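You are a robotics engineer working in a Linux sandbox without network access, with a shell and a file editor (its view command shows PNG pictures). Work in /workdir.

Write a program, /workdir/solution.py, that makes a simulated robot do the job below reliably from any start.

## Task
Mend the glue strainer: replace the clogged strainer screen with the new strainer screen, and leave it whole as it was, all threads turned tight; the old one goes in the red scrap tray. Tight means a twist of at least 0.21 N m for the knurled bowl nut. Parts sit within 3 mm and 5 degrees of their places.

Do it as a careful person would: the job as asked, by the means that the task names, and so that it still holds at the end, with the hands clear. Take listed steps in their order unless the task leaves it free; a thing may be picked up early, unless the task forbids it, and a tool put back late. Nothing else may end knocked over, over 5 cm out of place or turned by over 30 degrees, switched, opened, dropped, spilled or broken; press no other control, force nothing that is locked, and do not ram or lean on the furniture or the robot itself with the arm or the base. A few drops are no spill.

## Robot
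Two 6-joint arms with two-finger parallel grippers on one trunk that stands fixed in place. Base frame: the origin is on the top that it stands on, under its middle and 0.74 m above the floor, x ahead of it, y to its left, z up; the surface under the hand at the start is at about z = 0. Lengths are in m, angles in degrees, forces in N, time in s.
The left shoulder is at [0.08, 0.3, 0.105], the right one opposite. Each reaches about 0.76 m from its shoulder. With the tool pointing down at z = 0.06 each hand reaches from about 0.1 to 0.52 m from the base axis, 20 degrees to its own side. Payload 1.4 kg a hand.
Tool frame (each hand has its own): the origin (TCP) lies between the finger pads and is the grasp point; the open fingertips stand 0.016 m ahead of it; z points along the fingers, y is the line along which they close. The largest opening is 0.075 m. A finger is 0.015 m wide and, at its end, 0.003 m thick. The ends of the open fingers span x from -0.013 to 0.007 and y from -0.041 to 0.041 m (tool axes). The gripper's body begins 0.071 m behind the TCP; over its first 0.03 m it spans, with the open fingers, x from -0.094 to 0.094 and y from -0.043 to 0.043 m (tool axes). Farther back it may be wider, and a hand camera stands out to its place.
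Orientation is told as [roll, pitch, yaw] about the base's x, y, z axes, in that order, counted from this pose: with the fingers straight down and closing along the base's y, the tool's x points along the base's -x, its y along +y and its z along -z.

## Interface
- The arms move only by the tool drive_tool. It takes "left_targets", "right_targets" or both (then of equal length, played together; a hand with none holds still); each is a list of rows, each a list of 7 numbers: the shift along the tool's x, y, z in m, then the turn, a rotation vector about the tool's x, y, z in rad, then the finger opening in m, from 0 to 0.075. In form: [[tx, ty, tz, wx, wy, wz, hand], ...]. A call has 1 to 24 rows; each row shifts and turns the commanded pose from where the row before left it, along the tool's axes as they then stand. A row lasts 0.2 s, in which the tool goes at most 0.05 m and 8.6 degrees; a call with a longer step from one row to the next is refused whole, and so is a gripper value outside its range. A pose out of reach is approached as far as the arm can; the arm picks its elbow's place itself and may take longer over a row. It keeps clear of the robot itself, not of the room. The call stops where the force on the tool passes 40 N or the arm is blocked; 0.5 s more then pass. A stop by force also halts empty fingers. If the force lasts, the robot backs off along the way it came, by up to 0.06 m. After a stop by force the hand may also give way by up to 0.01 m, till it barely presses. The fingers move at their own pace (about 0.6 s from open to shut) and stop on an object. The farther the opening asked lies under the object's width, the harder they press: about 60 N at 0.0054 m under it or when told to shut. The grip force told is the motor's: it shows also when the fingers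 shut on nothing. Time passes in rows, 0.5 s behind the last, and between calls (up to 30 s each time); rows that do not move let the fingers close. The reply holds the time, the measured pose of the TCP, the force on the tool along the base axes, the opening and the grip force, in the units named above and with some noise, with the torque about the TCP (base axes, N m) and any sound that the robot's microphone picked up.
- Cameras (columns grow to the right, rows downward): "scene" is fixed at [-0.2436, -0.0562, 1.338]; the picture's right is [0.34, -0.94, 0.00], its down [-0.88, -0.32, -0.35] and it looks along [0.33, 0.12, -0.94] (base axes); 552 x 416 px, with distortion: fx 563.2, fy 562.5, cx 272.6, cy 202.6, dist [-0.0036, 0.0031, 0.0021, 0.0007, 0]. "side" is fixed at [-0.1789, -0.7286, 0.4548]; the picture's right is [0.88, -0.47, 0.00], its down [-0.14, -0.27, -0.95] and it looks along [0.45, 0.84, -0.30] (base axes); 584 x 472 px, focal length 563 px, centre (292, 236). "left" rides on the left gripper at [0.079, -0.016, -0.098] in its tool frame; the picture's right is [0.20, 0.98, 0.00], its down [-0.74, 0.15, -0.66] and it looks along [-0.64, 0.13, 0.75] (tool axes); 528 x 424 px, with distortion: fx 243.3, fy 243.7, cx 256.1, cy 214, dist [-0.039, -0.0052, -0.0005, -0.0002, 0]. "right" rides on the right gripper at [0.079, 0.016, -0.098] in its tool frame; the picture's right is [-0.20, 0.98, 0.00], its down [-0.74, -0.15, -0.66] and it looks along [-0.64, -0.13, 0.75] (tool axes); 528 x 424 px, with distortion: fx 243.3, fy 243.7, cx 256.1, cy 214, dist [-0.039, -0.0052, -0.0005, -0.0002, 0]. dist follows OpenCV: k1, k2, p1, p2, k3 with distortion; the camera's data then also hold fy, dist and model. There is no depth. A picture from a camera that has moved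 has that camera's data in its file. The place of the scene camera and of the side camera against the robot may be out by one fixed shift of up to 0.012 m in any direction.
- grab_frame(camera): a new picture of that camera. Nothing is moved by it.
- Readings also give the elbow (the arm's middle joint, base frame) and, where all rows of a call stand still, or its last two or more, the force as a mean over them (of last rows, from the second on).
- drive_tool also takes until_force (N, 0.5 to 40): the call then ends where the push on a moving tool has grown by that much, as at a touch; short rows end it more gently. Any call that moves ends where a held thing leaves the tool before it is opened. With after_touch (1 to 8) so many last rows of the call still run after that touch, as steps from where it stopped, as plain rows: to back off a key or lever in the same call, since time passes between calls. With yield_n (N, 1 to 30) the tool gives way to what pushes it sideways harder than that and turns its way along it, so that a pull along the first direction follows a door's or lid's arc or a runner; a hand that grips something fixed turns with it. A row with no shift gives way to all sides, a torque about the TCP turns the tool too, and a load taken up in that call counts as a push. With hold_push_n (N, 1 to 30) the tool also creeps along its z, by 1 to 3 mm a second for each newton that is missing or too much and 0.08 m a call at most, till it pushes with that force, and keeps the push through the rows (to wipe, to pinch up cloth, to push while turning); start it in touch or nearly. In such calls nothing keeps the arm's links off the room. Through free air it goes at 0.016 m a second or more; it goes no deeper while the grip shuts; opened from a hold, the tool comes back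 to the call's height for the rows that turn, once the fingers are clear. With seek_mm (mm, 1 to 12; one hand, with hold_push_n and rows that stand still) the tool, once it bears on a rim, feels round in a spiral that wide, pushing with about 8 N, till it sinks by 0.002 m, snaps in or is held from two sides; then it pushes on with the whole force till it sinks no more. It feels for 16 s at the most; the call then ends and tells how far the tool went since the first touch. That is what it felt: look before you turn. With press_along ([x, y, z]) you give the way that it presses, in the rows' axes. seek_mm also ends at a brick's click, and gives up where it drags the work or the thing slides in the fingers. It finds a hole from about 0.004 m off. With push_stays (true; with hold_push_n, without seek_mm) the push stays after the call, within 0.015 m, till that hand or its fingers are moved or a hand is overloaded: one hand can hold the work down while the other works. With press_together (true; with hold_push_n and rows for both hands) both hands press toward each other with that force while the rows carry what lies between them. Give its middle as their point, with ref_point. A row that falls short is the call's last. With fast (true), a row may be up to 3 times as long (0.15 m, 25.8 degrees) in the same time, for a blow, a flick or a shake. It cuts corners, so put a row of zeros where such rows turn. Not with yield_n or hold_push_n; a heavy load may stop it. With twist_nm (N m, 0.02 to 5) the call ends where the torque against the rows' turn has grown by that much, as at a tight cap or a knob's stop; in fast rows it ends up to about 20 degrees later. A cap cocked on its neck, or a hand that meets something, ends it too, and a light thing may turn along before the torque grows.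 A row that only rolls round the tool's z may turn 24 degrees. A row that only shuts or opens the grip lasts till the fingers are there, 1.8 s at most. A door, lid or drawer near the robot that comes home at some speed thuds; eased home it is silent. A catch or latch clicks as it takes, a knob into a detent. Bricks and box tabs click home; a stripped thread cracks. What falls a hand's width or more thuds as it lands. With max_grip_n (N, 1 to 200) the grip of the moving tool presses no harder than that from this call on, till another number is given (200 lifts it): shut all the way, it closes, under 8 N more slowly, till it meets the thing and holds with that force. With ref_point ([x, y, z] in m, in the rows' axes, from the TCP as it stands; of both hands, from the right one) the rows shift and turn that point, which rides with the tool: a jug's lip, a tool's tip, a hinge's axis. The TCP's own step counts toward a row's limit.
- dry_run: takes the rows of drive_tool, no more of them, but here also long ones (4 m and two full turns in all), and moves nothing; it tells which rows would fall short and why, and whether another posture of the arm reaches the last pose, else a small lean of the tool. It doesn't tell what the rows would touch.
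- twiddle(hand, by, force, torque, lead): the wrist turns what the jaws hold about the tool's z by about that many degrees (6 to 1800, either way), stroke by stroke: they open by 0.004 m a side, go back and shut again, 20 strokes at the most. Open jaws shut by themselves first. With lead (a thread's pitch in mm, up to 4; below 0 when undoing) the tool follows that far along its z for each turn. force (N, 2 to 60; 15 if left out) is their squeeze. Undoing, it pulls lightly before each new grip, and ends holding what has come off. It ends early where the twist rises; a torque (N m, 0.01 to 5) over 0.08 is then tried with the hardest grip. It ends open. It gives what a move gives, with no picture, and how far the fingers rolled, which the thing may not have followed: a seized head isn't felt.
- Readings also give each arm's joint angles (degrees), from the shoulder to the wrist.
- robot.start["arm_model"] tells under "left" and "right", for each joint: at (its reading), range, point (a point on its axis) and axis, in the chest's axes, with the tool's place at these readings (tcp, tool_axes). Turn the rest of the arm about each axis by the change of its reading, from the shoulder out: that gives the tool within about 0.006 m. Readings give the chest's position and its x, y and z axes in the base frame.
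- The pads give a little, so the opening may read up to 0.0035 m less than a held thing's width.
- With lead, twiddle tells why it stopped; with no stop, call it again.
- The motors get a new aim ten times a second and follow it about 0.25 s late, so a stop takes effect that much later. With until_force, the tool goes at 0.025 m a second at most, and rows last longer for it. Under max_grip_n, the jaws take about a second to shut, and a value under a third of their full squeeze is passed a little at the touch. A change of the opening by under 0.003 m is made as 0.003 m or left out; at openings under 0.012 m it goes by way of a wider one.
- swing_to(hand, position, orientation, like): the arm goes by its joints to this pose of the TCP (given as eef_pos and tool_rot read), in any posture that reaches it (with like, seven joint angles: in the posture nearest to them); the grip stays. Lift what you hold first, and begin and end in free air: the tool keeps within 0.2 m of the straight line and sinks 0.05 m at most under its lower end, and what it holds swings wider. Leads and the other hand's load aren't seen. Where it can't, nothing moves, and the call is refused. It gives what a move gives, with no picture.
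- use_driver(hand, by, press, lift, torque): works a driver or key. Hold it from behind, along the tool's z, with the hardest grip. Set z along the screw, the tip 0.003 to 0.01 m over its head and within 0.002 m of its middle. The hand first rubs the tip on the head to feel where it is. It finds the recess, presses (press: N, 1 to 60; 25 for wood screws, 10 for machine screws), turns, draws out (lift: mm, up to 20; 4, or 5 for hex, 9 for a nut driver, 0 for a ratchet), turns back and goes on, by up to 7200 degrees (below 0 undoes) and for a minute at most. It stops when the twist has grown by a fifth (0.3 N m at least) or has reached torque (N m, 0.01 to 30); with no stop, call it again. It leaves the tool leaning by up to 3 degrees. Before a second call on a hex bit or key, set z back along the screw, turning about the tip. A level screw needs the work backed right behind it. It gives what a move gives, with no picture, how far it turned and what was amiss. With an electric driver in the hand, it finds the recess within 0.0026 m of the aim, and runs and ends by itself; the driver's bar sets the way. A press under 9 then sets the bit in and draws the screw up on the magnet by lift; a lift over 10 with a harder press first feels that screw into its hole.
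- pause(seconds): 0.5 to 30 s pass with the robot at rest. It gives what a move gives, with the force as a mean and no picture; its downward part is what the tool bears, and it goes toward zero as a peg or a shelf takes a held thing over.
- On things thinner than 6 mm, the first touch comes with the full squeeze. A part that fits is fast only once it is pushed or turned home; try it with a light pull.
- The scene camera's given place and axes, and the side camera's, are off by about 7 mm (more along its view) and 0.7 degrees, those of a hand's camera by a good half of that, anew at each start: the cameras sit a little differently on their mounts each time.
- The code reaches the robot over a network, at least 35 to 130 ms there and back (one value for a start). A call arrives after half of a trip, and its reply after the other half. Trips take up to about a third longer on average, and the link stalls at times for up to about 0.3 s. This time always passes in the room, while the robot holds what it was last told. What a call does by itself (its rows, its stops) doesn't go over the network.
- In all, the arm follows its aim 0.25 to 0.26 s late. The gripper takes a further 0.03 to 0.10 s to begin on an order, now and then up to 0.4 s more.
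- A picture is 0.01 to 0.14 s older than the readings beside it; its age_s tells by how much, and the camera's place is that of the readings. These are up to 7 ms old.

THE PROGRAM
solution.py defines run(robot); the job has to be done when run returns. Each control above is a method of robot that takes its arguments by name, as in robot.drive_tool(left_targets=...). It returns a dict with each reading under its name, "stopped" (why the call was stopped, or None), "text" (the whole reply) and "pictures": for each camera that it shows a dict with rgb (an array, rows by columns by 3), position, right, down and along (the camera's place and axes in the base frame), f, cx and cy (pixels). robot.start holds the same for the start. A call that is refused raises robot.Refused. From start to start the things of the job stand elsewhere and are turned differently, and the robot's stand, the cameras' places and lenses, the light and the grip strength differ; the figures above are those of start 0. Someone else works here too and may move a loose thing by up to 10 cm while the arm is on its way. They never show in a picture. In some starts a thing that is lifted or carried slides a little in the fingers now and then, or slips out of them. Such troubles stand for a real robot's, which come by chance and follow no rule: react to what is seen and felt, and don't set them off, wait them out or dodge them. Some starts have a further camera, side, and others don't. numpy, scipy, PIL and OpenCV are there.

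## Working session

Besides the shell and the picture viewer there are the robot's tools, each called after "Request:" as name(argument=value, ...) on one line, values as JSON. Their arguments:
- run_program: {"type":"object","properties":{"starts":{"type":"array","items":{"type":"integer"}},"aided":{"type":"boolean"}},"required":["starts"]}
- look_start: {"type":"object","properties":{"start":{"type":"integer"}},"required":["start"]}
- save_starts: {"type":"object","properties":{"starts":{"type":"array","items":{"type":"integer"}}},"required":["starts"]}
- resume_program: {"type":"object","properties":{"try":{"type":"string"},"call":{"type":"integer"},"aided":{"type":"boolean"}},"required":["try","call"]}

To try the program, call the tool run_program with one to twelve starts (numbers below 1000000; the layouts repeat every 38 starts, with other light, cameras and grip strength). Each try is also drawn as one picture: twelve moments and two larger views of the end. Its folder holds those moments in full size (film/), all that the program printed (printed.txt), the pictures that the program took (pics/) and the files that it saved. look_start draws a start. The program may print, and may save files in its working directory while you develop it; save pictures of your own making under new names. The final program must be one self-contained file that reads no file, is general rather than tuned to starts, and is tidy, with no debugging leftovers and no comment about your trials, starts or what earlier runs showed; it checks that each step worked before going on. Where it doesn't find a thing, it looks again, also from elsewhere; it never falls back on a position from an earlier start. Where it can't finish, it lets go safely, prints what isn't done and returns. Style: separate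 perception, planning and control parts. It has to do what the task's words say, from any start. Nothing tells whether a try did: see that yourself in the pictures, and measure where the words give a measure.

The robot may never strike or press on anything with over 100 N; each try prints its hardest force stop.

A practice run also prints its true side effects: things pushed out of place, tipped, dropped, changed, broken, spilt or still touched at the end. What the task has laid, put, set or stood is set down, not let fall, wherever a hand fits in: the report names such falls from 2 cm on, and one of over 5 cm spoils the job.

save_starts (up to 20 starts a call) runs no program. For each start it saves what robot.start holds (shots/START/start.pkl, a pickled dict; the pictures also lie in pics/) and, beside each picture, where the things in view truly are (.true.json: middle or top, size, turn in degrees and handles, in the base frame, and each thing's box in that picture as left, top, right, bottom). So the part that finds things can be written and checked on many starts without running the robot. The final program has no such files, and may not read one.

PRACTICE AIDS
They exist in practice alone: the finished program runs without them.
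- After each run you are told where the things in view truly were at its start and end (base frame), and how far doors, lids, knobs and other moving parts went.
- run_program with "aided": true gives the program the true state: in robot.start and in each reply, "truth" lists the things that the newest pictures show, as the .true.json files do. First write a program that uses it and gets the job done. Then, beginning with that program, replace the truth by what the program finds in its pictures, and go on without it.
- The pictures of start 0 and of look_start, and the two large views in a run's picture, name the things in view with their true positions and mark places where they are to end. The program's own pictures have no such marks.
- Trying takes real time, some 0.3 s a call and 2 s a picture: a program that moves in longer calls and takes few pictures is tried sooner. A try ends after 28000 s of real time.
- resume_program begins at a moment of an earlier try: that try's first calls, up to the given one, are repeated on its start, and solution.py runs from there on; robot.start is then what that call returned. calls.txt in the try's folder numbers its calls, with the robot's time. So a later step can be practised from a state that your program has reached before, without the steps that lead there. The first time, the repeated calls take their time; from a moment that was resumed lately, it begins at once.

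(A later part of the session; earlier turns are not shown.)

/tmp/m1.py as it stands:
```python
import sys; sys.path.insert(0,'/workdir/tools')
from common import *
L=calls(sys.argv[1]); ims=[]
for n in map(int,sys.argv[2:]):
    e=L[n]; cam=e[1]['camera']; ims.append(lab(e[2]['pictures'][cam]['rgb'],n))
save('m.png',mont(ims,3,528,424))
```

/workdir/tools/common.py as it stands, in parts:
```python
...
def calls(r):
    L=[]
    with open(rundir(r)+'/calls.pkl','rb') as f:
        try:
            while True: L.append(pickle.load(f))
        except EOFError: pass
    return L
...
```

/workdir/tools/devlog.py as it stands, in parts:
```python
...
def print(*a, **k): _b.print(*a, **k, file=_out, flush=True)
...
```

```bash
cd /workdir && grep -v "sight \(leaflet\|scrap\)" runs/013_start4/out.txt | awk '$1>=142' | grep -v " travel \| strainer sight\| sight .* n " | cut -c1-250
```

```text
142 272.5  12 look tool [233.5 399.8 116.2] lag [-0.3  0.4 -1.9 -0.1] F [1.1 0.9 0.9] M [0.01, -0.07, -0.03] op 0.074
142 272.5  12 STEP part retainer goal aside
143 272.5  12 grip part retainer side left room 0.024 pitch 10.0 heading -2.8818
146 279.7  13 look tool [173.2 151.3 186.5] lag [ 2.3 -1.4  1.1  0.3] F [ 1.4 -0.7  1. ] M [-0.04, -0.05, 0.02] op 0.0559
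148 281.5  13 look tool [168.5 151.7 130.7] lag [ 0.9  0.2 -0.4  0.1] F [1.7 0.6 0.6] M [-0.02, 0.06, 0.01] op 0.0559
152 286.3  13 look tool [168.2 152.1 173.7] lag [ 0.6  0.4 -0.4  0. ] F [-0.3  1.  -1.1] M [-0.07, -0.01, 0.02] op 0.0351 | load [169.2 151.  162. ] tilt [-0.3  0.5] true (array([170., 149., 161.]), -90.0, 0)
154 289.8  14 look tool [279.4 160.9 107.6] lag [ 0.1 -0.2  0.4 -0.6] F [-0.3 -0.2  0.2] M [-0.02, 0.04, -0.02] op 0.0351 | load [280.1 160.1  96.1] tilt [ 0.2 -0.1] true (array([281., 154.,  94.]), -98.0, 0)
156 293.7  14 down tool [279.1 160.7  18.7] lag [ 0.2 -0.8  7.5 -0.3] F [ 0.5 -0.6  5.6] M [-0.06, 0.15, -0.03] op 0.0351 | load [279.9 159.9   7.3] tilt [-0. -0.] true (array([281., 155.,   6.]), -97.0, 0)
159 297.0  14 look tool [279.5 161.8 103.6] lag [-2.2  0.1 -2.1 -0.1] F [ 0.8 -0.2 -0.1] M [-0.02, -0.03, 0.0] op 0.0561
159 297.0  14 STEP part clogged screen goal into the tray
160 297.0  15 grip part clogged screen side left room 0.0221 pitch 20.0 heading 17.0494
163 301.9  15 look tool [165.4 152.4 205.5] lag [-0.   0.1 -1.1 -0.4] F [ 0.1 -0.3 -0.7] M [-0.01, 0.02, 0.02] op 0.0531
165 304.6  15 look tool [163.9 154.5 103.3] lag [-2.5  1.5  1.7 -0.1] F [ 0.  -0.8 -0.6] M [0.02, 0.03, 0.03] op 0.0531
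172 314.0  15 look tool [167.  152.1 207. ] lag [ 0.9  0.  -0.8 -0. ] F [-1.   0.4 -1.4] M [-0.02, -0.04, 0.04] op 0.034 | load [171.1 149.  186.3] tilt [-0.1 -0. ] true (array([172., 148., 186.]), -90.0, 0)
174 317.7  15 look tool [ 199.1 -151.9  141. ] lag [ 1.1  2.1 -0.8  0.6] F [-1.6  5.3 -1.2] M [0.01, 0.02, -0.01] op 0.034 | load [ 200.6 -155.7  120.2] tilt [-0.8 -0.1] true (array([ 194., -157.,  114.]), -127.0, 1)
176 321.9  15 down tool [ 207.5 -168.4   62.1] lag [-3.4 -0.9 16.6 -0.2] F [-0.3 -1.3  6.5] M [0.14, -0.03, 0.0] op 0.034 | load [ 208.6 -172.6   41.4] tilt [-0.   1.2] true (array([ 199., -174.,   35.]), -128.0, 1)
178 324.8  15 STEP part new screen goal onto the stud
179 324.8  16 grip part new screen side left room 0.0221 pitch 20.0 heading -21.9276
182 329.3  16 look tool [114.9  -0.4 106.4] lag [ 2.8  1.6 -1.2  0.7] F [ 1.3 -3.2  1.7] M [0.04, -0.03, 0.0] op 0.054
184 330.8  17 look tool [113.5  -6.7  94.8] lag [1.5 0.7 2.6 0.3] F [0.  0.1 1.2] M [0.04, -0.01, 0.01] op 0.054
189 338.3  17 look tool [112.8  -5.6 133.4] lag [-0.8  0.3 -4.7 -0.2] F [ 1.1 -0.3 -0.3] M [-0.02, 0.0, -0.02] op 0.0334 | load [112.4  -9.1 115.6] tilt [-0.4 -0.7] true (array([110.,  -7., 115.]), -107.0, 0)
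191 341.5  18 look tool [165.2 152.8 204.8] lag [-1.7  1.8  0.6 -0.6] F [ 0.2 -2.1  2.4] M [0.09, -0.03, -0.04] op 0.0334 | load [168.3 150.9 186.9] tilt [ 0.7 -0.3] true (array([167., 152., 189.]), -43.0, 1)
194 345.8  18 look tool [166.  152.1 111.2] lag [-1.5  0.9  0.8 -0.3] F [ 0.7 -0.9  0.3] M [0.03, 0.01, -0.05] op 0.0334 | load [167.1 151.6  96. ] tilt [-2.4  0.9] true (array([169., 151.,  95.]), -41.0, 1)
196 347.1  18 look tool [168.9 151.7 103.6] lag [-1.1  2.3  0.3  0. ] F [-0.6  0.2 -1.7] M [0.0, -0.03, 0.02] op 0.0334 | load [169.4 151.6  88.5] tilt [-0.3  0.2] true (array([171., 150.,  87.]), -42.0, 1)
198 349.1  18 entry tool [169.1 149.1  99.9] lag [-0.7  0.4  1.4 -0.3] F [ 0.7 -0.3  0. ] M [-0.01, 0.0, 0.04] op 0.0334 | load [169.5 149.   84.8] tilt [-0.1 -0. ] true (array([172., 148.,  84.]), -42.0, 2)
199 350.9  18 entered tool [169.2 150.9  89.4] lag [-0.6  0.9  3.8 -0.3] F [-0.7 -1.3  3. ] M [0.0, 0.0, 0.03] op 0.0334 | load [169.6 150.8  74.3] tilt [-0.2  0. ] true (array([171., 149.,  74.]), -42.0, 2)
200 351.8  18 seated tool [168.6 150.7  89.4] lag [-1.1  0.6  7.8 -0.4] F [0.  1.2 6.7] M [0.05, -0.01, 0.01] op 0.0334 | load [169.  150.5  74.3] tilt [-0.2  0. ] true (array([171., 149.,  74.]), -42.0, 2)
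203 355.7  18 look tool [165.5 154.  202.8] lag [-2.6  1.9  0.3 -0.2] F [ 1.3  1.  -1. ] M [-0.04, -0.02, -0.03] op 0.0536
203 355.7  18 STEP part retainer goal onto the stud
204 355.7  19 grip part retainer side left room 0.024 pitch 10.0 heading -21.716
207 360.2  19 look tool [278.  162.4 114.6] lag [-0.5  1.3  2.9 -0.1] F [ 0.8 -0.4  0.3] M [0.02, 0.0, 0.03] op 0.0565
209 362.4  19 look tool [279.2 160.8  44.1] lag [-0.4  0.9  1.2 -0.3] F [-0.6 -0.1  0.2] M [0.03, -0.01, -0.04] op 0.0565
214 368.8  19 look tool [276.9 162.  107.4] lag [-0.6  1.2 -3.  -0.2] F [ 1.  -0.1 -1.3] M [-0.01, -0.01, -0.03] op 0.0358 | load [278.3 160.2  94.9] tilt [0.1 0.1] true (array([280., 155.,  92.]), -97.0, 0)
216 371.2  19 look tool [169.4 152.2 174.7] lag [ 1.   0.3  1.  -0.2] F [ 0.4 -0.2  1.6] M [0.0, 0.02, 0.01] op 0.0358 | load [170.8 150.3 162. ] tilt [ 0.1 -0.2] true (array([173., 149., 161.]), -100.0, 0)
219 373.2  20 look tool [167.7 152.4 170.1] lag [ 0.3  0.3  1.2 -0.1] F [0.5 0.2 0.3] M [0.01, 0.03, -0.05] op 0.0358 | load [169.1 150.5 157.2] tilt [ 0.1 -0.1] true (array([171., 149., 156.]), -100.0, 0)
221 375.3  20 entry tool [167.7 152.8 165.1] lag [0.5 1.3 1.2 0. ] F [-0.3  1.  -0.7] M [0.0, 0.01, 0.04] op 0.0358 | load [169.3 150.7 152.3] tilt [-0.3  0.5] true (array([171., 149., 151.]), -100.0, 0)
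222 376.8  20 entered tool [166.7 153.2 152.9] lag [-0.8  2.2  0.8 -0.1] F [ 0.   0.  -0.5] M [-0.01, -0.03, 0.01] op 0.0358 | load [168.2 151.3 140.1] tilt [-0.1 -0.3] true (array([170., 149., 139.]), -100.0, 1)
223 379.2  20 seated tool [167.1 153.2 123.6] lag [-0.3  2.3  7.5 -0.1] F [ 0.  -1.   8.2] M [-0.05, 0.1, -0.02] op 0.0358 | load [168.6 151.3 110.7] tilt [-0.2 -0.2] true (array([170., 149., 110.]), -100.0, 1)
226 381.9  20 look tool [167.2 151.5 171.7] lag [-0.1  0.6 -0.2 -0.1] F [-1.4  1.2 -3. ] M [-0.08, -0.07, 0.04] op 0.0558
226 381.9  20 STEP part bowl goal onto the stud
227 381.9  20 grip part bowl side left room 0.033 pitch 25.0 heading 31.0945
230 388.8  21 look tool [236.7 397.4 126.6] lag [ 0.4 -0.8 -0.7 -0.7] F [ 0.5 -0.6  1.6] M [-0.02, 0.02, -0.07] op 0.0738
232 390.1  21 look tool [237.5 399.4 114.9] lag [ 0.7 -0.5  0.2 -0.6] F [-3.1  0.4 -2.4] M [0.01, -0.05, -0.06] op 0.0738
237 397.4  21 look tool [236.2 397.5 154.9] lag [-1.7 -0.3 -3.4 -0.2] F [-0.3  0.3 -1.7] M [0.01, -0.01, -0.02] op 0.055 | load [237.9 401.6 127. ] tilt [0.5 1.2] true (array([245., 399., 126.]), 7.0, 0)
239 401.9  21 look tool [164.5 151.3 225.8] lag [-0.7 -1.5  1.3  0. ] F [-0.8  0.1  0.5] M [-0.05, 0.0, -0.03] op 0.055 | load [168.8 149.  198. ] tilt [0.4 0.1] true (array([170., 148., 197.]), -91.0, 1)
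244 407.6  21 look tool [166.1 154.1 148.8] lag [ 0.5  3.2  0.5 -0.1] F [-0.3 -0.8  1. ] M [0.02, 0.01, 0.05] op 0.055 | load [170.7 151.6 121.1] tilt [-0.2 -0.1] true (array([172., 150., 120.]), -91.0, 1)
246 409.0  22 look tool [164.4 152.5 143. ] lag [-0.2  2.2  0.1 -0.3] F [ 0.5 -0.8  0.2] M [0.02, 0.04, -0.07] op 0.055 | load [169.  150.  115.1] tilt [-0.  -0.3] true (array([171., 149., 114.]), -91.0, 1)
248 411.1  22 entry tool [164.3 153.1 138.2] lag [-1.5  2.2  0.1 -0.4] F [ 0.6 -0.3 -0.9] M [0.02, 0.04, -0.04] op 0.055 | load [169.  150.2 110.3] tilt [-0.3  0.4] true (array([171., 149., 109.]), -90.0, 2)
249 412.8  22 entered tool [164.7 153.5 124.7] lag [-1.7  2.8 -1.   0. ] F [ 0.   0.2 -0.7] M [0.01, -0.04, 0.01] op 0.055 | load [169.2 150.9  96.8] tilt [0.1 0.1] true (array([171., 149.,  95.]), -90.0, 1)
250 414.4  22 seated tool [164.6 153.2 112.1] lag [-1.7  2.5  6.6 -0.1] F [-1.   2.4  5.7] M [0.0, 0.1, 0.0] op 0.055 | load [169.4 150.2  84.3] tilt [-0.3  0.8] true (array([171., 149.,  83.]), -90.0, 1)
253 418.1  22 look tool [169.2 149.7 223.8] lag [ 1.2 -0.2  0.4 -0.2] F [-0.8  0.1 -1.3] M [-0.04, 0.01, 0.04] op 0.074
253 418.1  22 STEP part collar goal onto the stud
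254 418.1  22 grip part collar side left room 0.018 pitch 10.0 heading 19.3871
257 423.2  22 look tool [263.5 295.3 113.4] lag [ 0.6  2.1  1.6 -0.4] F [-0.5  0.2 -0.1] M [-0.01, 0.05, 0.02] op 0.0439
259 425.3  22 look tool [262.4 291.4  43.3] lag [ 0.   0.5  1.8 -0.5] F [-0.4 -0.4  0.7] M [0.01, 0.01, -0.02] op 0.0439
264 431.6  22 look tool [262.8 291.5 109.1] lag [ 0.3  0.2 -1.  -0.2] F [-0.5 -0.1 -0.6] M [-0.02, -0.05, -0.01] op 0.0238 | load [264.2 292.   96.6] tilt [0.4 0.5] true (array([271., 289.,  94.]), -5.0, 0)
266 435.4  23 look tool [170.6 149.5 175.3] lag [ 1.5 -2.1  3.2 -0.2] F [0.2 0.8 0.1] M [-0.02, 0.0, -0.02] op 0.0238 | load [171.7 148.  162.7] tilt [-0.6  1.3] true (array([173., 146., 161.]), -80.0, 1)
271 439.4  23 look tool [168.6 150.8 169.2] lag [-0.4  0.2 -0.3 -0.4] F [ 0.2 -1.3  1.8] M [0.07, 0.01, 0.06] op 0.0238 | load [169.7 149.4 156.4] tilt [-0.3  0.3] true (array([171., 147., 155.]), -80.0, 0)
273 441.4  23 entry tool [168.6 151.8 164.7] lag [-1.1  0.6  0.7 -0.2] F [0.8 0.1 0.7] M [-0.01, 0.02, -0.01] op 0.0238 | load [169.8 150.6 151.9] tilt [-0.3 -0. ] true (array([172., 148., 151.]), -80.0, 1)
274 443.2  23 entered tool [168.4 151.5 161.5] lag [-1.   0.7 10.4 -0.1] F [ 0.1  0.  10.6] M [0.13, 0.08, 0.01] op 0.0238 | load [169.7 150.  148.8] tilt [-1.   1.2] true (array([172., 148., 148.]), -80.0, 1)
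277 445.3  23 look tool [169.1 150.9 171. ] lag [-0.5  0.3  0.2 -0.1] F [-0.4 -0.4 -1.8] M [-0.06, -0.04, -0.09] op 0.0238 | load [170.1 149.6 158.1] tilt [ 0.3 -0.2] true (array([172., 148., 156.]), -80.0, 1)
279 447.4  23 entry tool [167.8 151.3 164.7] lag [-1.  -0.4  0.7 -0.2] F [ 1.8 -1.1  1.5] M [0.0, -0.01, -0.03] op 0.0238 | load [168.9 149.8 151.8] tilt [0.  0.2] true (array([171., 148., 151.]), -80.0, 1)
280 449.1  23 entered tool [167.6 152.6 152.1] lag [-1.8  0.5  0.4 -0.2] F [0.2 0.2 0.6] M [0.03, 0.04, 0.01] op 0.0238 | load [168.7 151.2 139.2] tilt [ 0.2 -0.2] true (array([170., 150., 138.]), -80.0, 1)
281 450.7  23 seated tool [167.4 152.8 142.5] lag [-1.8  0.9  7.  -0.2] F [0.3 0.5 7.6] M [0.08, 0.12, 0.01] op 0.0237 | load [168.6 151.4 129.6] tilt [-0.3  0.4] true (array([170., 150., 129.]), -80.0, 0)
284 453.2  23 look tool [168.3 151.6 170.2] lag [-1.3 -0.6 -1.7 -0.2] F [-0.6  0.5 -0.2] M [-0.02, -0.02, -0.04] op 0.0437
284 453.2  23 STEP part nut goal onto the stud
285 453.2  24 grip part nut side left room 0.0219 pitch 10.0 heading 8.3513
288 457.5  24 look tool [249.7   9.2 108.4] lag [ 0.2  0.7 -0.1 -0.4] F [ 0.2  2.1 -1.3] M [0.01, 0.02, -0.01] op 0.0517
290 459.4  24 look tool [247.    8.8  54.4] lag [-0.8  0.8  3.8 -0.5] F [-0.1 -0.4  0.1] M [0.0, 0.02, 0.0] op 0.0517
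295 465.9  24 look tool [247.4  10.4 104.9] lag [-1.6  1.1 -5.7 -0.1] F [ 0.1 -0.4 -0.5] M [0.0, 0.02, 0.0] op 0.0306 | load [249.3   8.9  94.5] tilt [-0.2 -0.3] true (array([245.,   6.,  92.]), 64.0, 1)
297 468.6  25 look tool [166.8 149.9 175.6] lag [-0.8 -1.7  1.3 -0.4] F [ 0.5 -1.6  0.1] M [-0.05, 0.0, -0.01] op 0.0306 | load [168.6 147.8 164.9] tilt [-0.1 -0.1] true (array([169., 148., 166.]), 55.0, 0)
301 471.6  25 look tool [168.4 153.2 172.5] lag [-0.6  0.9  0.7  0. ] F [ 0.4  0.2 -0.6] M [0.03, 0.03, -0.03] op 0.0306 | load [170.3 151.2 161.8] tilt [ 0. -0.] true (array([171., 151., 162.]), 56.0, 1)
303 473.7  25 entry tool [166.7 152.3 165.5] lag [-0.8  1.3 -0.3 -0.3] F [ 0.3 -0.9  0. ] M [0.0, 0.04, -0.03] op 0.0306 | load [168.5 150.2 154.8] tilt [ 0.2 -0. ] true (array([169., 150., 155.]), 55.0, 1)
304 475.2  25 entered tool [168.1 152.7 159.4] lag [-0.2  1.7  4.1 -0.4] F [ 0.  -2.1  5.8] M [0.13, 0.12, -0.02] op 0.0306 | load [170.  150.6 148.7] tilt [-0.2  0.3] true (array([170., 150., 149.]), 55.0, 0)
306 483.4  25 screw turns 0.4861 tool [169.8 152.2 158.8] lag [-2.3  1.3  2.   0.4] F [-2.  -0.3  1.7] M [-0.06, -0.1, 0.12] op 0.0303 | load [167.9 150.  148.1] tilt [0.3 0.6] true (array([170., 150., 149.]), -113.0, 0) stop None
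311 497.1  25 screw turns 0.9722 tool [171.  153.1 159.3] lag [-0.5 -0.3  4.1  0.6] F [0.2 0.4 1.4] M [-0.23, -0.03, 0.02] op 0.0307 | load [169.  151.4 147.8] tilt [ 0. -0.] true (array([170., 150., 148.]), 74.0, 0) stop None
315 509.3  25 screw turns 1.4583 tool [169.9 152.3 157.2] lag [-1.7 -1.1  2.6  0.5] F [ 1.7 -1.1  5.3] M [0.15, 0.16, 0.09] op 0.0309 | load [168.9 151.4 147.1] tilt [0.3 0.1] true (array([170., 150., 148.]), -100.0, 0) stop None
320 522.6  25 screw turns 1.9444 tool [170.2 152.7 157.9] lag [ 0.  -1.3  3.1  0.5] F [0.7 1.1 0.7] M [0.18, 0.15, -0.04] op 0.0309 | load [168.2 151.  146.5] tilt [-0.3  0.1] true (array([170., 150., 147.]), 86.0, 0) stop None
326 537.0  25 screw turns 2.4306 tool [171.1 153.2 155.8] lag [-0.7  1.9  2.3  0.7] F [-1.6 -0.8  2.1] M [-0.24, -0.33, 0.08] op 0.0304 | load [168.9 151.4 146. ] tilt [ 0.7 -0.7] true (array([170., 150., 146.]), -86.0, 0) stop None
331 550.2  25 screw turns 2.9167 tool [171.3 153.5 156.1] lag [-0.9 -0.1  3.6  0.5] F [ 0.6 -1.7  4.6] M [0.08, 0.03, 0.1] op 0.0304 | load [169.  151.5 145.2] tilt [ 0.4 -0.1] true (array([170., 150., 146.]), 99.0, 0) stop None
337 564.4  25 screw turns 3.4028 tool [170.7 152.8 156.5] lag [-0.5  1.1  2.3  0.7] F [-0.9  0.7  1.4] M [0.02, -0.04, 0.14] op 0.0307 | load [168.6 151.  145. ] tilt [ 0.3 -0.6] true (array([170., 150., 145.]), -76.0, 0) stop None
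342 578.3  25 screw turns 3.8889 tool [171.  153.3 155.5] lag [0.9 0.5 2.9 0.6] F [-1.6  2.4  1.3] M [-0.2, -0.19, 0.12] op 0.031 | load [168.9 151.4 144.5] tilt [-0.4 -0.2] true (array([170., 150., 145.]), 110.0, 0) stop None
347 592.0  25 screw turns 4.375 tool [170.7 153.3 155.2] lag [-0.5 -0.   4.6  0.2] F [ 0.4 -0.3  4.4] M [-0.19, -0.06, 0.07] op 0.0309 | load [168.5 151.5 143.7] tilt [-0.2  0. ] true (array([170., 150., 144.]), -64.0, 0) stop None
351 604.3  25 screw turns 4.8611 tool [170.5 152.7 153.5] lag [-0.7 -0.4  3.4  0.7] F [-0.6 -0.3  0.1] M [0.07, 0.22, 0.09] op 0.0304 | load [168.7 151.2 143. ] tilt [0.4 0.2] true (array([170., 150., 143.]), 125.0, 0) stop None
355 616.7  25 screw turns 5.3472 tool [170.6 152.9 152.4] lag [-0.7 -0.3  2.9  0.5] F [-1.3  2.3  0.1] M [-0.3, -0.12, 0.06] op 0.0304 | load [168.3 151.  142.4] tilt [ 0.3 -0.5] true (array([170., 150., 143.]), -51.0, 0) stop None
359 629.4  25 screw turns 5.8333 tool [171.  152.9 151.5] lag [-0.2 -0.3  2.6  0.7] F [ 0.9 -0.5  2.1] M [-0.12, -0.02, 0.06] op 0.0307 | load [168.5 150.9 141.8] tilt [ 0.3 -0.4] true (array([170., 150., 142.]), 134.0, 0) stop None
363 640.4  25 screw turns 6.3194 tool [167.5 151.6 151.8] lag [0. 0. 0. 0.] F [1.2 1.2 0.1] M [-0.05, 0.14, -0.08] op 0.0309 | load [169.3 150.3 142.1] tilt [-0.1  0.7] true (array([170., 150., 142.]), 66.0, 0) stop stopped in row 11 (left hand): the
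366 642.9  25 look tool [169.4 151.5 173.4] lag [ 0.5 -0.4 -0.9  0.9] F [ 2.2 -0.6  1.5] M [-0.03, 0.04, 0.02] op 0.0519
Done: the strainer has its new screen and is tight; the old screen is in the tray.
```

```bash
cd /workdir && grep -n "TROUBLE\|STEP" runs/013_start20/out.txt | cut -c1-200; grep "screw\|entry\|entered" runs/013_start20/out.txt | tail -30 | cut -c1-250
```

```text
23: 21  29.7   5 STEP part nut goal aside
61:100 225.8   8 STEP part collar goal aside
88:117 249.7  10 STEP part bowl goal aside
114:134 277.5  12 STEP part retainer goal aside
141:151 306.4  15 STEP part clogged screen goal into the tray
168:168 337.6  16 STEP part new screen goal onto the stud
207:194 370.9  18 STEP part retainer goal onto the stud
241:218 405.2  21 STEP part bowl goal onto the stud
279:245 442.7  23 STEP part collar goal onto the stud
295:251 450.6  24 TROUBLE what the collar has been moved
336:287 494.6  26 TROUBLE what the collar does not go onto the stud
363:313 521.6  27 STEP part nut goal onto the stud
379:325 537.6  28 TROUBLE what the right arm was held up: stopped in row 5 (right hand): the held thing left the tool; the commanded pose is now the measured one
407:353 581.4  31 TROUBLE what the fingers missed the nut
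478:421 673.5  53 TROUBLE what the nut is not where it was
534:463 733.4  69 TROUBLE what the nut is not where it was
590:505 796.0  87 TROUBLE what the nut is not where it was
189 364.4  18 entry tool [167.3 -53.4 103.4] lag [-0.2 -0.7 -1.8 -0.1] F [ 0.8  0.9 -0.1] M [0.02, 0.04, -0.03] op 0.0335 | load [168.7 -49.7  83.3] tilt [-0.1 -0. ] true (array([170., -49.,  82.]), -56.0, 1)
190 366.1  18 entered tool [168.  -53.8  94.7] lag [-0.5 -1.   0.8 -0.3] F [0.2 0.  2.3] M [-0.02, -0.02, -0.01] op 0.0335 | load [169.5 -50.1  74.6] tilt [-0.2 -0.2] true (array([170., -49.,  73.]), -56.0, 1)
213 398.2  20 entry tool [167.9 -52.6 163.4] lag [ 0.1 -0.3 -1.1  0.1] F [1.4 0.9 1. ] M [-0.01, 0.04, 0.03] op 0.0355 | load [169.  -50.4 151.5] tilt [-0.   0.2] true (array([171., -50., 150.]), -89.0, 1)
214 399.9  20 entered tool [168.7 -52.7 152.9] lag [ 0.3 -0.9 -0.7 -0.1] F [ 0.3  0.6 -0.1] M [-0.06, 0.01, -0.02] op 0.0355 | load [169.7 -50.4 141. ] tilt [0.1 0. ] true (array([170., -50., 139.]), -89.0, 1)
240 435.0  23 entry tool [167.6 -53.3 135.6] lag [-0.6 -1.8 -0.8 -0.3] F [ 0.2 -0.4 -0.4] M [-0.05, 0.0, 0.03] op 0.0545 | load [169.1 -49.8 109.9] tilt [ 0.3 -0.1] true (array([171., -48., 109.]), -89.0, 1)
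241 436.6  23 entered tool [167.2 -55.3 122.5] lag [-1.5 -3.8 -2.  -0.2] F [0.1 0.9 0.8] M [-0.02, 0.04, 0.0] op 0.0545 | load [168.7 -52.   96.7] tilt [0.2 0.4] true (array([170., -50.,  96.]), -89.0, 1)
273 479.3  26 entry tool [168.3 -51.9 170.2] lag [ 0.2 -0.6  1.4  0. ] F [0.3 0.4 0.3] M [-0.04, 0.0, 0.02] op 0.0232 | load [169.4 -49.3 153.9] tilt [-0.3 -0.3] true (array([172., -47., 152.]), -175.0, 0)
274 481.1  26 entered tool [168.4 -52.8 165.7] lag [ 0.2 -1.1 11.   0. ] F [0.3 0.8 8.8] M [-0.11, 0.0, -0.03] op 0.0232 | load [169.6 -49.9 149.4] tilt [-0.7 -1.4] true (array([172., -48., 148.]), -175.0, 0)
279 485.6  26 entry tool [168.3 -52.7 167.7] lag [ 1.  -0.1 -1.2 -0.2] F [0.2 1.1 0.4] M [-0.01, 0.03, -0.01] op 0.0232 | load [169.3 -50.  151.2] tilt [0.1 0.1] true (array([172., -48., 149.]), -175.0, 1)
280 487.3  26 entered tool [167.9 -52.9 166.1] lag [ 0.6 -0.5  8.6 -0.3] F [0.3 0.8 6.7] M [-0.1, -0.01, 0.0] op 0.0232 | load [169.3 -49.6 149.6] tilt [-0.7 -1.7] true (array([172., -48., 148.]), -175.0, 1)
285 491.8  26 entry tool [168.4 -52.6 167.5] lag [ 1.   0.2 -0.6 -0.1] F [0.9 1.2 1. ] M [-0.02, 0.02, -0.01] op 0.0232 | load [169.5 -49.8 151. ] tilt [0.2 0.2] true (array([172., -49., 149.]), -175.0, 2)
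286 493.4  26 entered tool [168.  -52.4 165.8] lag [0.8 0.4 9.1 0. ] F [1.  1.2 7.8] M [-0.05, 0.01, -0.01] op 0.0232 | load [169.3 -49.2 149.4] tilt [-0.6 -1.3] true (array([172., -48., 148.]), -175.0, 0)
296 503.0  26 entry tool [168.4 -52.7 168.6] lag [ 0.7 -0.  -0.1 -0.4] F [ 1.1 -0.3 -0.9] M [0.0, 0.03, 0.03] op 0.0232 | load [169.6 -49.7 152. ] tilt [ 0.1 -0.1] true (array([173., -48., 150.]), -175.0, 1)
297 504.9  26 entered tool [168.2 -52.4 166. ] lag [ 0.7  0.4  9.6 -0.3] F [1.1 1.1 7.4] M [-0.09, 0.04, 0.04] op 0.0232 | load [169.7 -49.  149.5] tilt [-0.8 -1.5] true (array([173., -47., 148.]), -175.0, 1)
302 509.4  26 entry tool [168.2 -52.5 168. ] lag [ 0.9  0.2 -0.8 -0.3] F [-0.2  0.5  0.1] M [-0.03, 0.01, 0.06] op 0.0232 | load [169.4 -49.6 151.5] tilt [0. 0.] true (array([173., -48., 149.]), -176.0, 1)
303 511.2  26 entered tool [167.9 -53.1 166.2] lag [ 0.5 -0.2  9.3 -0.5] F [1.3 0.6 8.4] M [-0.05, 0.06, -0.05] op 0.0232 | load [169.3 -49.8 149.8] tilt [-0.7 -1.4] true (array([172., -48., 148.]), -175.0, 0)
308 515.7  27 entry tool [168.6 -52.6 167.5] lag [ 1.4  0.2 -1.7 -0.2] F [1.6 0.8 0.8] M [-0.01, -0.01, 0.03] op 0.0232 | load [169.9 -49.7 151.1] tilt [-0.   0.1] true (array([173., -48., 149.]), -175.0, 1)
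309 517.3  27 entered tool [166.6 -54.1 157.6] lag [-0.3 -1.2  0.  -0. ] F [0.4 0.8 0.4] M [-0.03, 0.02, -0.01] op 0.0232 | load [167.9 -51.2 141.2] tilt [0.1 0.3] true (array([171., -50., 139.]), -175.0, 2)
347 565.8  31 entry tool [166.3 -53.  170.7] lag [-0.1 -0.3  0.3 -0.2] F [ 0.5 -0.2 -1.2] M [-0.02, 0.04, 0.02] op 0.031 | load [169.6 -48.8 154.9] tilt [0.3 0.2] true (array([169., -51., 162.]), 108.0, 171)
348 567.4  31 entered tool [166.4 -54.2 161.5] lag [ 0.  -0.4  1.6 -0.3] F [0.4 1.4 0.9] M [-0.07, 0.05, 0.01] op 0.031 | load [169.7 -49.8 145.8] tilt [ 0.1 -0.3] true (array([168., -52., 153.]), 108.0, 171)
350 574.8  31 screw turns 0.4167 tool [166.4 -48.5 161.2] lag [ 1.6 -1.  -0.3  0.1] F [-1.5 -3.8 -3.4] M [0.02, 0.01, 0.07] op 0.031 | load [171.5 -50.5 145.5] tilt [-0.4 -0.4] true (array([170., -49., 153.]), 33.0, 171) stop None
```

```bash
cd /workdir && awk '$1>=245 && $1<=262 || $1>=313 && $1<=356' runs/013_start20/out.txt | grep -v "leaflet\|scrap" | cut -c1-235; python - <<'E'
import sys; sys.path.insert(0,'/workdir/tools')
from common import *
L=calls('013_start20'); print(L[325][2]['text'][:1500]); L=calls('013_start4'); print(L[363][2]['text'][:900])
E
python /tmp/m1.py 013_start20 251 261 324 327 330 336
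```

```text
245 442.7  23 strainer sight 0.32 match 0.87 tip [ 0.2 -0.  -0.2]
245 442.7  23 look tool [169.2 -50.9 222.1] lag [ 0.8  0.2 -1.  -0.1] F [-2.  -2.7 -3.9] M [0.09, -0.04, -0.03] op 0.0736
245 442.7  23 STEP part collar goal onto the stud
246 442.7  23 sight nut n 507 at [98.4 88.4  0. ] col 0.00 sight 1.00 match 0.20 merit 0.20
246 442.7  23 sight nut n 2641 at [ 53.6 141.    0. ] col 0.00 sight 1.00 match 0.55 merit 0.55
246 442.7  23 sight collar n 784 at [ 213.9 -121.3   -0. ] col 0.00 sight 0.64 match 0.23 merit 0.18
246 442.7  24 grip part collar side right room 0.018 pitch 10.0 heading -20.747
247 445.8  24 travel right 2 [ 33.3 -15.6 121.8  65.5  92.8  18.2]
249 448.4  24 look tool [ 217.6 -185.1  111. ] lag [-0.4  0.8  1.2  0.1] F [0.4 0.3 1.6] M [0.01, 0.03, 0.06] op 0.0439
249 448.4  24 sight collar n 507 at [ 220.9 -186.1    4.7] col 1.00 sight 1.00 match 0.97 merit 1.97
251 450.6  24 look tool [ 218.9 -187.3   43.3] lag [-0.5  0.1  1.8 -0.2] F [0.  0.4 0.8] M [0.0, 0.0, 0.02] op 0.0439
251 450.6  24 sight collar n 507 at [ 223.9 -174.4   -4.1] col 0.00 sight 1.00 match 0.02 merit 0.02
251 450.6  24 sight collar n 1805 at [ 238.6 -262.     2.9] col 1.00 sight 1.00 match 0.94 merit 1.94
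251 450.6  24 TROUBLE what the collar has been moved
254 454.2  24 sight nut n 507 at [94.3 84.7  0. ] col 0.00 sight 1.00 match 0.22 merit 0.22
254 454.2  24 sight nut n 2641 at [ 53.6 140.9   0. ] col 0.00 sight 1.00 match 0.56 merit 0.56
254 454.2  24 sight collar n 353 at [ 153.8 -160.9    0. ] col 0.00 sight 1.00 match 0.11 merit 0.11
254 454.2  25 grip part collar side right room 0.018 pitch 10.0 heading 79.1116
255 456.5  25 travel right 2 [ 14.9 -18.5 123.6  73.8  80.3 -76. ]
257 460.1  25 look tool [ 240.7 -264.5  110.5] lag [ 2.  -0.6  0.6 -0.2] F [2.3 2.  2.1] M [-0.07, 0.03, -0.05] op 0.0439
257 460.1  25 sight collar n 507 at [ 241.7 -265.5    4.1] col 1.00 sight 1.00 match 0.99 merit 1.99
259 462.4  25 look tool [ 239.8 -269.2   42.7] lag [ 0.1 -2.4  1.2 -0.4] F [-2.5  1.2 -0.2] M [-0.04, 0.0, -0.06] op 0.0439
259 462.4  25 sight collar n 507 at [ 241.3 -266.3    3.3] col 0.57 sight 1.00 match 0.90 merit 1.47
313 521.6  27 strainer sight 0.85 match 0.89 tip [-0.1  0.2 -0.5]
313 521.6  27 look tool [168.1 -52.9 177.7] lag [ 0.8 -0.3 -1.1 -0.2] F [-0.6 -1.5 -0.4] M [0.0, 0.0, -0.03] op 0.0443
313 521.6  27 STEP part nut goal onto the stud
314 521.6  27 sight nut n 507 at [94.  84.2 -0. ] col 0.00 sight 1.00 match 0.23 merit 0.23
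314 521.6  27 sight nut n 2624 at [ 53.7 140.9   0. ] col 0.00 sight 1.00 match 0.53 merit 0.53
314 521.6  28 grip part nut side right room 0.0219 pitch 10.0 heading 9.8244
315 523.8  28 travel right 3 [ 83.6  29.3  72.3  69.2  87.  -10. ]
317 526.5  28 look tool [104.6  93.5 105. ] lag [ 2.8 -3.7 -0.9 -1. ] F [-0.1 -1.3 -0.6] M [-0.05, -0.02, 0.0] op 0.0524
317 526.5  28 sight nut n 507 at [101.1  99.6   0.7] col 0.94 sight 1.00 match 0.98 merit 1.92
319 528.5  28 look tool [101.1 100.3  49. ] lag [ 2.8 -1.2  0.4 -0.7] F [-0.2  0.3  0.2] M [-0.03, 0.01, -0.03] op 0.0524
319 528.5  28 sight nut n 507 at [101.2  98.9   1. ] col 0.27 sight 1.00 match 0.95 merit 1.22
324 535.4  28 sight nut n 1 at [ 0.4 -0.3 20.1] col 0.15 sight 0.63 match 1.00 merit 0.94
324 535.4  28 sight nut n 585 at [ 8.8  0.1 37.5] col 0.79 sight 0.91 match 0.21 merit 0.99
324 535.4  28 look tool [100.9  96.1 102.5] lag [ 1.2 -1.6 -7.4 -0.1] F [ 0.2 -0.3 -1.9] M [0.04, -0.02, 0.02] op 0.031 | load [101.   98.9  91.6] tilt [ 0.1 -0.2] true (array([102.,  99.,  91.]), 110.0, 1)
324 535.4  28 travel right 3 [65.   2.6 91.  78.5 88.8 -0.8]
325 537.6  28 TROUBLE what the right arm was held up: stopped in row 5 (right hand): the held thing left the tool; the commanded pose is now the measured one
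327 538.9  29 travel right 2 [76.3 15.2 78.9 76.5 87.  -9.9]
329 541.5  29 look tool [136.4  25.7 164.8] lag [ 0.8 -1.2  0.9 -0.2] F [-1.8 -1.2 -1. ] M [0.02, 0.0, 0.0] op 0.0497
329 541.5  30 sight nut n 7129 at [237.8  40.   -4.3] col 1.00 sight 0.96 match 0.87 merit 1.86
329 541.5  30 grip part nut side right room 0.0068 pitch 25.0 heading -50.3228
330 543.7  30 travel right 2 [ 65.9  16.3  92.4  57.  109.   51.3]
332 547.1  30 look tool [232.6  40.2 105.8] lag [-0.5  1.1  2.6  0.3] F [2.  2.5 1.9] M [-0.08, 0.06, 0.06] op 0.0527
332 547.1  30 sight nut n 507 at [237.8  39.8  -4.6] col 1.00 sight 1.00 match 0.90 merit 1.90
334 549.3  30 look tool [234.4  38.5  43. ] lag [0.6 0.8 2.8 0.3] F [-1.3 -1.4  1.8] M [-0.09, 0.02, 0.03] op 0.0527
334 549.3  30 sight nut n 507 at [237.7  39.2  -4.1] col 0.88 sight 1.00 match 0.85 merit 1.72
339 556.1  30 sight nut n 1 at [ 5.5 -0.3 22.5] col 0.63 sight 0.67 match 0.65 merit 1.16
339 556.1  30 sight nut n 585 at [ 3.4 -1.2 30.4] col 0.77 sight 0.74 match 0.64 merit 1.32
339 556.1  30 look tool [231.8  34.9  97.7] lag [-0.1 -2.2 -5.3 -0. ] F [-0.4  0.3 -1. ] M [-0.02, -0.01, 0.0] op 0.031 | load [242.6  35.4  77.6] tilt [7.5 1.6] true (array([236.,  35.,  88.]), 54.0, 179)
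339 556.1  31 travel right 3 [ 65.9 -20.5 111.9  57.6  90.1   0.5]
341 559.8  31 sight nut n 1 at [ 3.  -1.6 30.9] col 0.38 sight 0.74 match 0.60 merit 0.90
341 559.8  31 sight nut n 585 at [ 1.8 -1.2 25.3] col 0.55 sight 0.68 match 0.63 merit 1.06
341 559.8  31 strainer sight 0.31 match 0.77 tip [ 0.1  0.1 -0.3]
341 559.8  31 look tool [163.6 -61.1 182. ] lag [ 1.  -0.2 -0.5 -0. ] F [ 0.3 -0.1 -0.7] M [0.02, -0.01, 0.02] op 0.031 | load [168.8 -53.4 168.2] tilt [ -7.2 -13.3] true (array([166., -57., 174.]), 108.0, 173)
345 563.5  31 sight nut n 1 at [ 2.4 -1.2 24.6] col 0.40 sight 0.68 match 0.64 merit 0.93
345 563.5  31 sight nut n 585 at [10.9 -1.8 40.6] col 0.91 sight 1.00 match 0.32 merit 1.23
345 563.5  31 strainer sight 0.59 match 0.87 tip [0.3 0.3 0.4]
345 563.5  31 look tool [166.2 -54.9 178.5] lag [ 0.5 -1.4  0.9 -0.1] F [-0.5 -0.1 -0.6] M [-0.01, 0.02, 0.0] op 0.031 | load [169.6 -50.6 162.8] tilt [-0.2 -0.2] true (array([168., -53., 170.]), 108.0, 171)
347 565.8  31 entry tool [166.3 -53.  170.7] lag [-0.1 -0.3  0.3 -0.2] F [ 0.5 -0.2 -1.2] M [-0.02, 0.04, 0.02] op 0.031 | load [169.6 -48.8 154.9] tilt [0.3 0.2] true (array([169., -51., 162.]), 108.0, 171)
348 567.4  31 entered tool [166.4 -54.2 161.5] lag [ 0.  -0.4  1.6 -0.3] F [0.4 1.4 0.9] M [-0.07, 0.05, 0.01] op 0.031 | load [169.7 -49.8 145.8] tilt [ 0.1 -0.3] true (array([168., -52., 153.]), 108.0, 171)
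350 574.8  31 screw turns 0.4167 tool [166.4 -48.5 161.2] lag [ 1.6 -1.  -0.3  0.1] F [-1.5 -3.8 -3.4] M [0.02, 0.01, 0.07] op 0.031 | load [171.5 -50.5 145.5] tilt [-0.4 -0.4] true (array([170., -49., 153.]), 33.0, 171) stop None
353 581.4  31 TROUBLE what the fingers missed the nut
356 586.0  32 travel right 3 [ 68.3  -7.3 109.   46.   87.5  -1.9]
t: 537.6
left_eef_pos: [0.1794, 0.5081, 0.18]
left_tool_rot: [0.1, -20.0, 60.0]
left_force: [0.4, 0.2, -0.3]
left_torque: [0.0, 0.01, 0.02]
left_opening: 0.0751
left_gripper_force: 0.1
left_joint angles: [-60.1, -14.5, 0.0, 104.4, 70.1, 90.0, -0.1]
left_elbow: [0.0369, 0.26, 0.361]
right_eef_pos: [0.1234, 0.0205, 0.1767]
right_tool_rot: [3.9, -11.3, 75.5]
right_force: [-0.6, 0.2, 0.4]
right_torque: [-0.02, -0.02, 0.04]
right_opening: 0.0
right_gripper_force: 41.1
right_joint angles: [76.8, 12.5, 0.0, 78.1, 78.1, 86.3, 1.2]
right_elbow: [0.078, -0.2249, 0.363]
right joints allow a turn about the tool's z of: [120.0, -120.0]
chest position: [0.0, -0.0, 0.1049]
chest axes: [[1.0, 0.0, 0.0], [0.0, 1.0, 0.0], [0.0, 0.0, 1.0]]
heard: thud
stopped in row 5 (right hand): the held thing left the tool; the commanded pose is now the measured one
t: 640.4
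left_eef_pos: [0.1669, 0.1366, 0.1559]
left_tool_rot: [0.0, -12.3, -44.6]
left_force: [1.2, 1.2, 0.1]
left_torque: [-0.05, 0.14, -0.08]
left_opening: 0.0309
left_gripper_force: 50.7
left_joint angles: [56.4, -17.9, 0.0, 111.7, 74.2, 92.5, 11.5]
left_elbow: [0.0259, 0.351, 0.3558]
right_eef_pos: [0.1803, -0.5081, 0.1811]
right_tool_rot: [0.0, -20.0, -59.9]
right_force: [-0.8, 0.5, 0.0]
right_torque: [-0.03, 0.02, 0.01]
right_opening: 0.075
right_gripper_force: 0.1
right_joint angles: [-60.0, -14.4, 0.0, 104.1, 70.2, 89.9, -0.1]
right_elbow: [0.0368, -0.2611, 0.361]
left joints allow a turn about the tool's z of: [140.0, -110.0]
chest position: [0.0001, -0.0001, 0.1049]
chest axes: [[1.0, 0.0, 0.0], [0.0, 1.0, 0.0], [0.0, 0.0, 1.0]]
stopped in row 11 (left hand): the torque grew by the amount asked; the commanded pose is now the measured oneTraceback (most recent call last):
  File "/tmp/m1.py", line 5, in <module>
    e=L[n]; cam=e[1]['camera']; ims.append(lab(e[2]['pictures'][cam]['rgb'],n))
                ~~~~^^^^^^^^^^
KeyError: 'camera'
```

```bash
cd /workdir && python /tmp/m1.py 013_start20 261 324 329 334 339 345 2>&1 | tail -1; python /tmp/m1.py 013_start20 259 324 329 334 339 345; python - <<'E'
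import sys; sys.path.insert(0,'/workdir/tools')
from common import *
L=calls('013_start20')
for n in range(320,331):
    e=L[n]; t=[t for t in e[2].get('truth',[]) if 'nut' in t['name']]
    print(n,e[0],{k:v for k,v in e[1].items() if 'targets' not in k},e[2].get('right_opening'),e[2].get('right_gripper_force'),t and (t[0]['centre'],t[0]['tilt']))
E
```

```text
KeyError: 'camera'
320 drive_tool {} 0.0524 0.1 ([0.103, 0.1, 0.009], 0)
321 drive_tool {} 0.0524 0.1 ([0.103, 0.1, 0.009], 0)
322 drive_tool {'max_grip_n': 60} 0.031 53.1 ([0.102, 0.1, 0.009], 0)
323 drive_tool {} 0.031 52.5 ([0.102, 0.099, 0.091], 1)
324 grab_frame {'camera': 'right'} None None ([0.102, 0.099, 0.091], 1)
325 drive_tool {} 0.0 41.1 []
326 drive_tool {} 0.0497 0.0 []
327 grab_frame {'camera': 'scene'} None None []
328 drive_tool {} 0.0497 0.0 []
329 grab_frame {'camera': 'right'} None None []
330 drive_tool {} 0.0527 0.1 []
```

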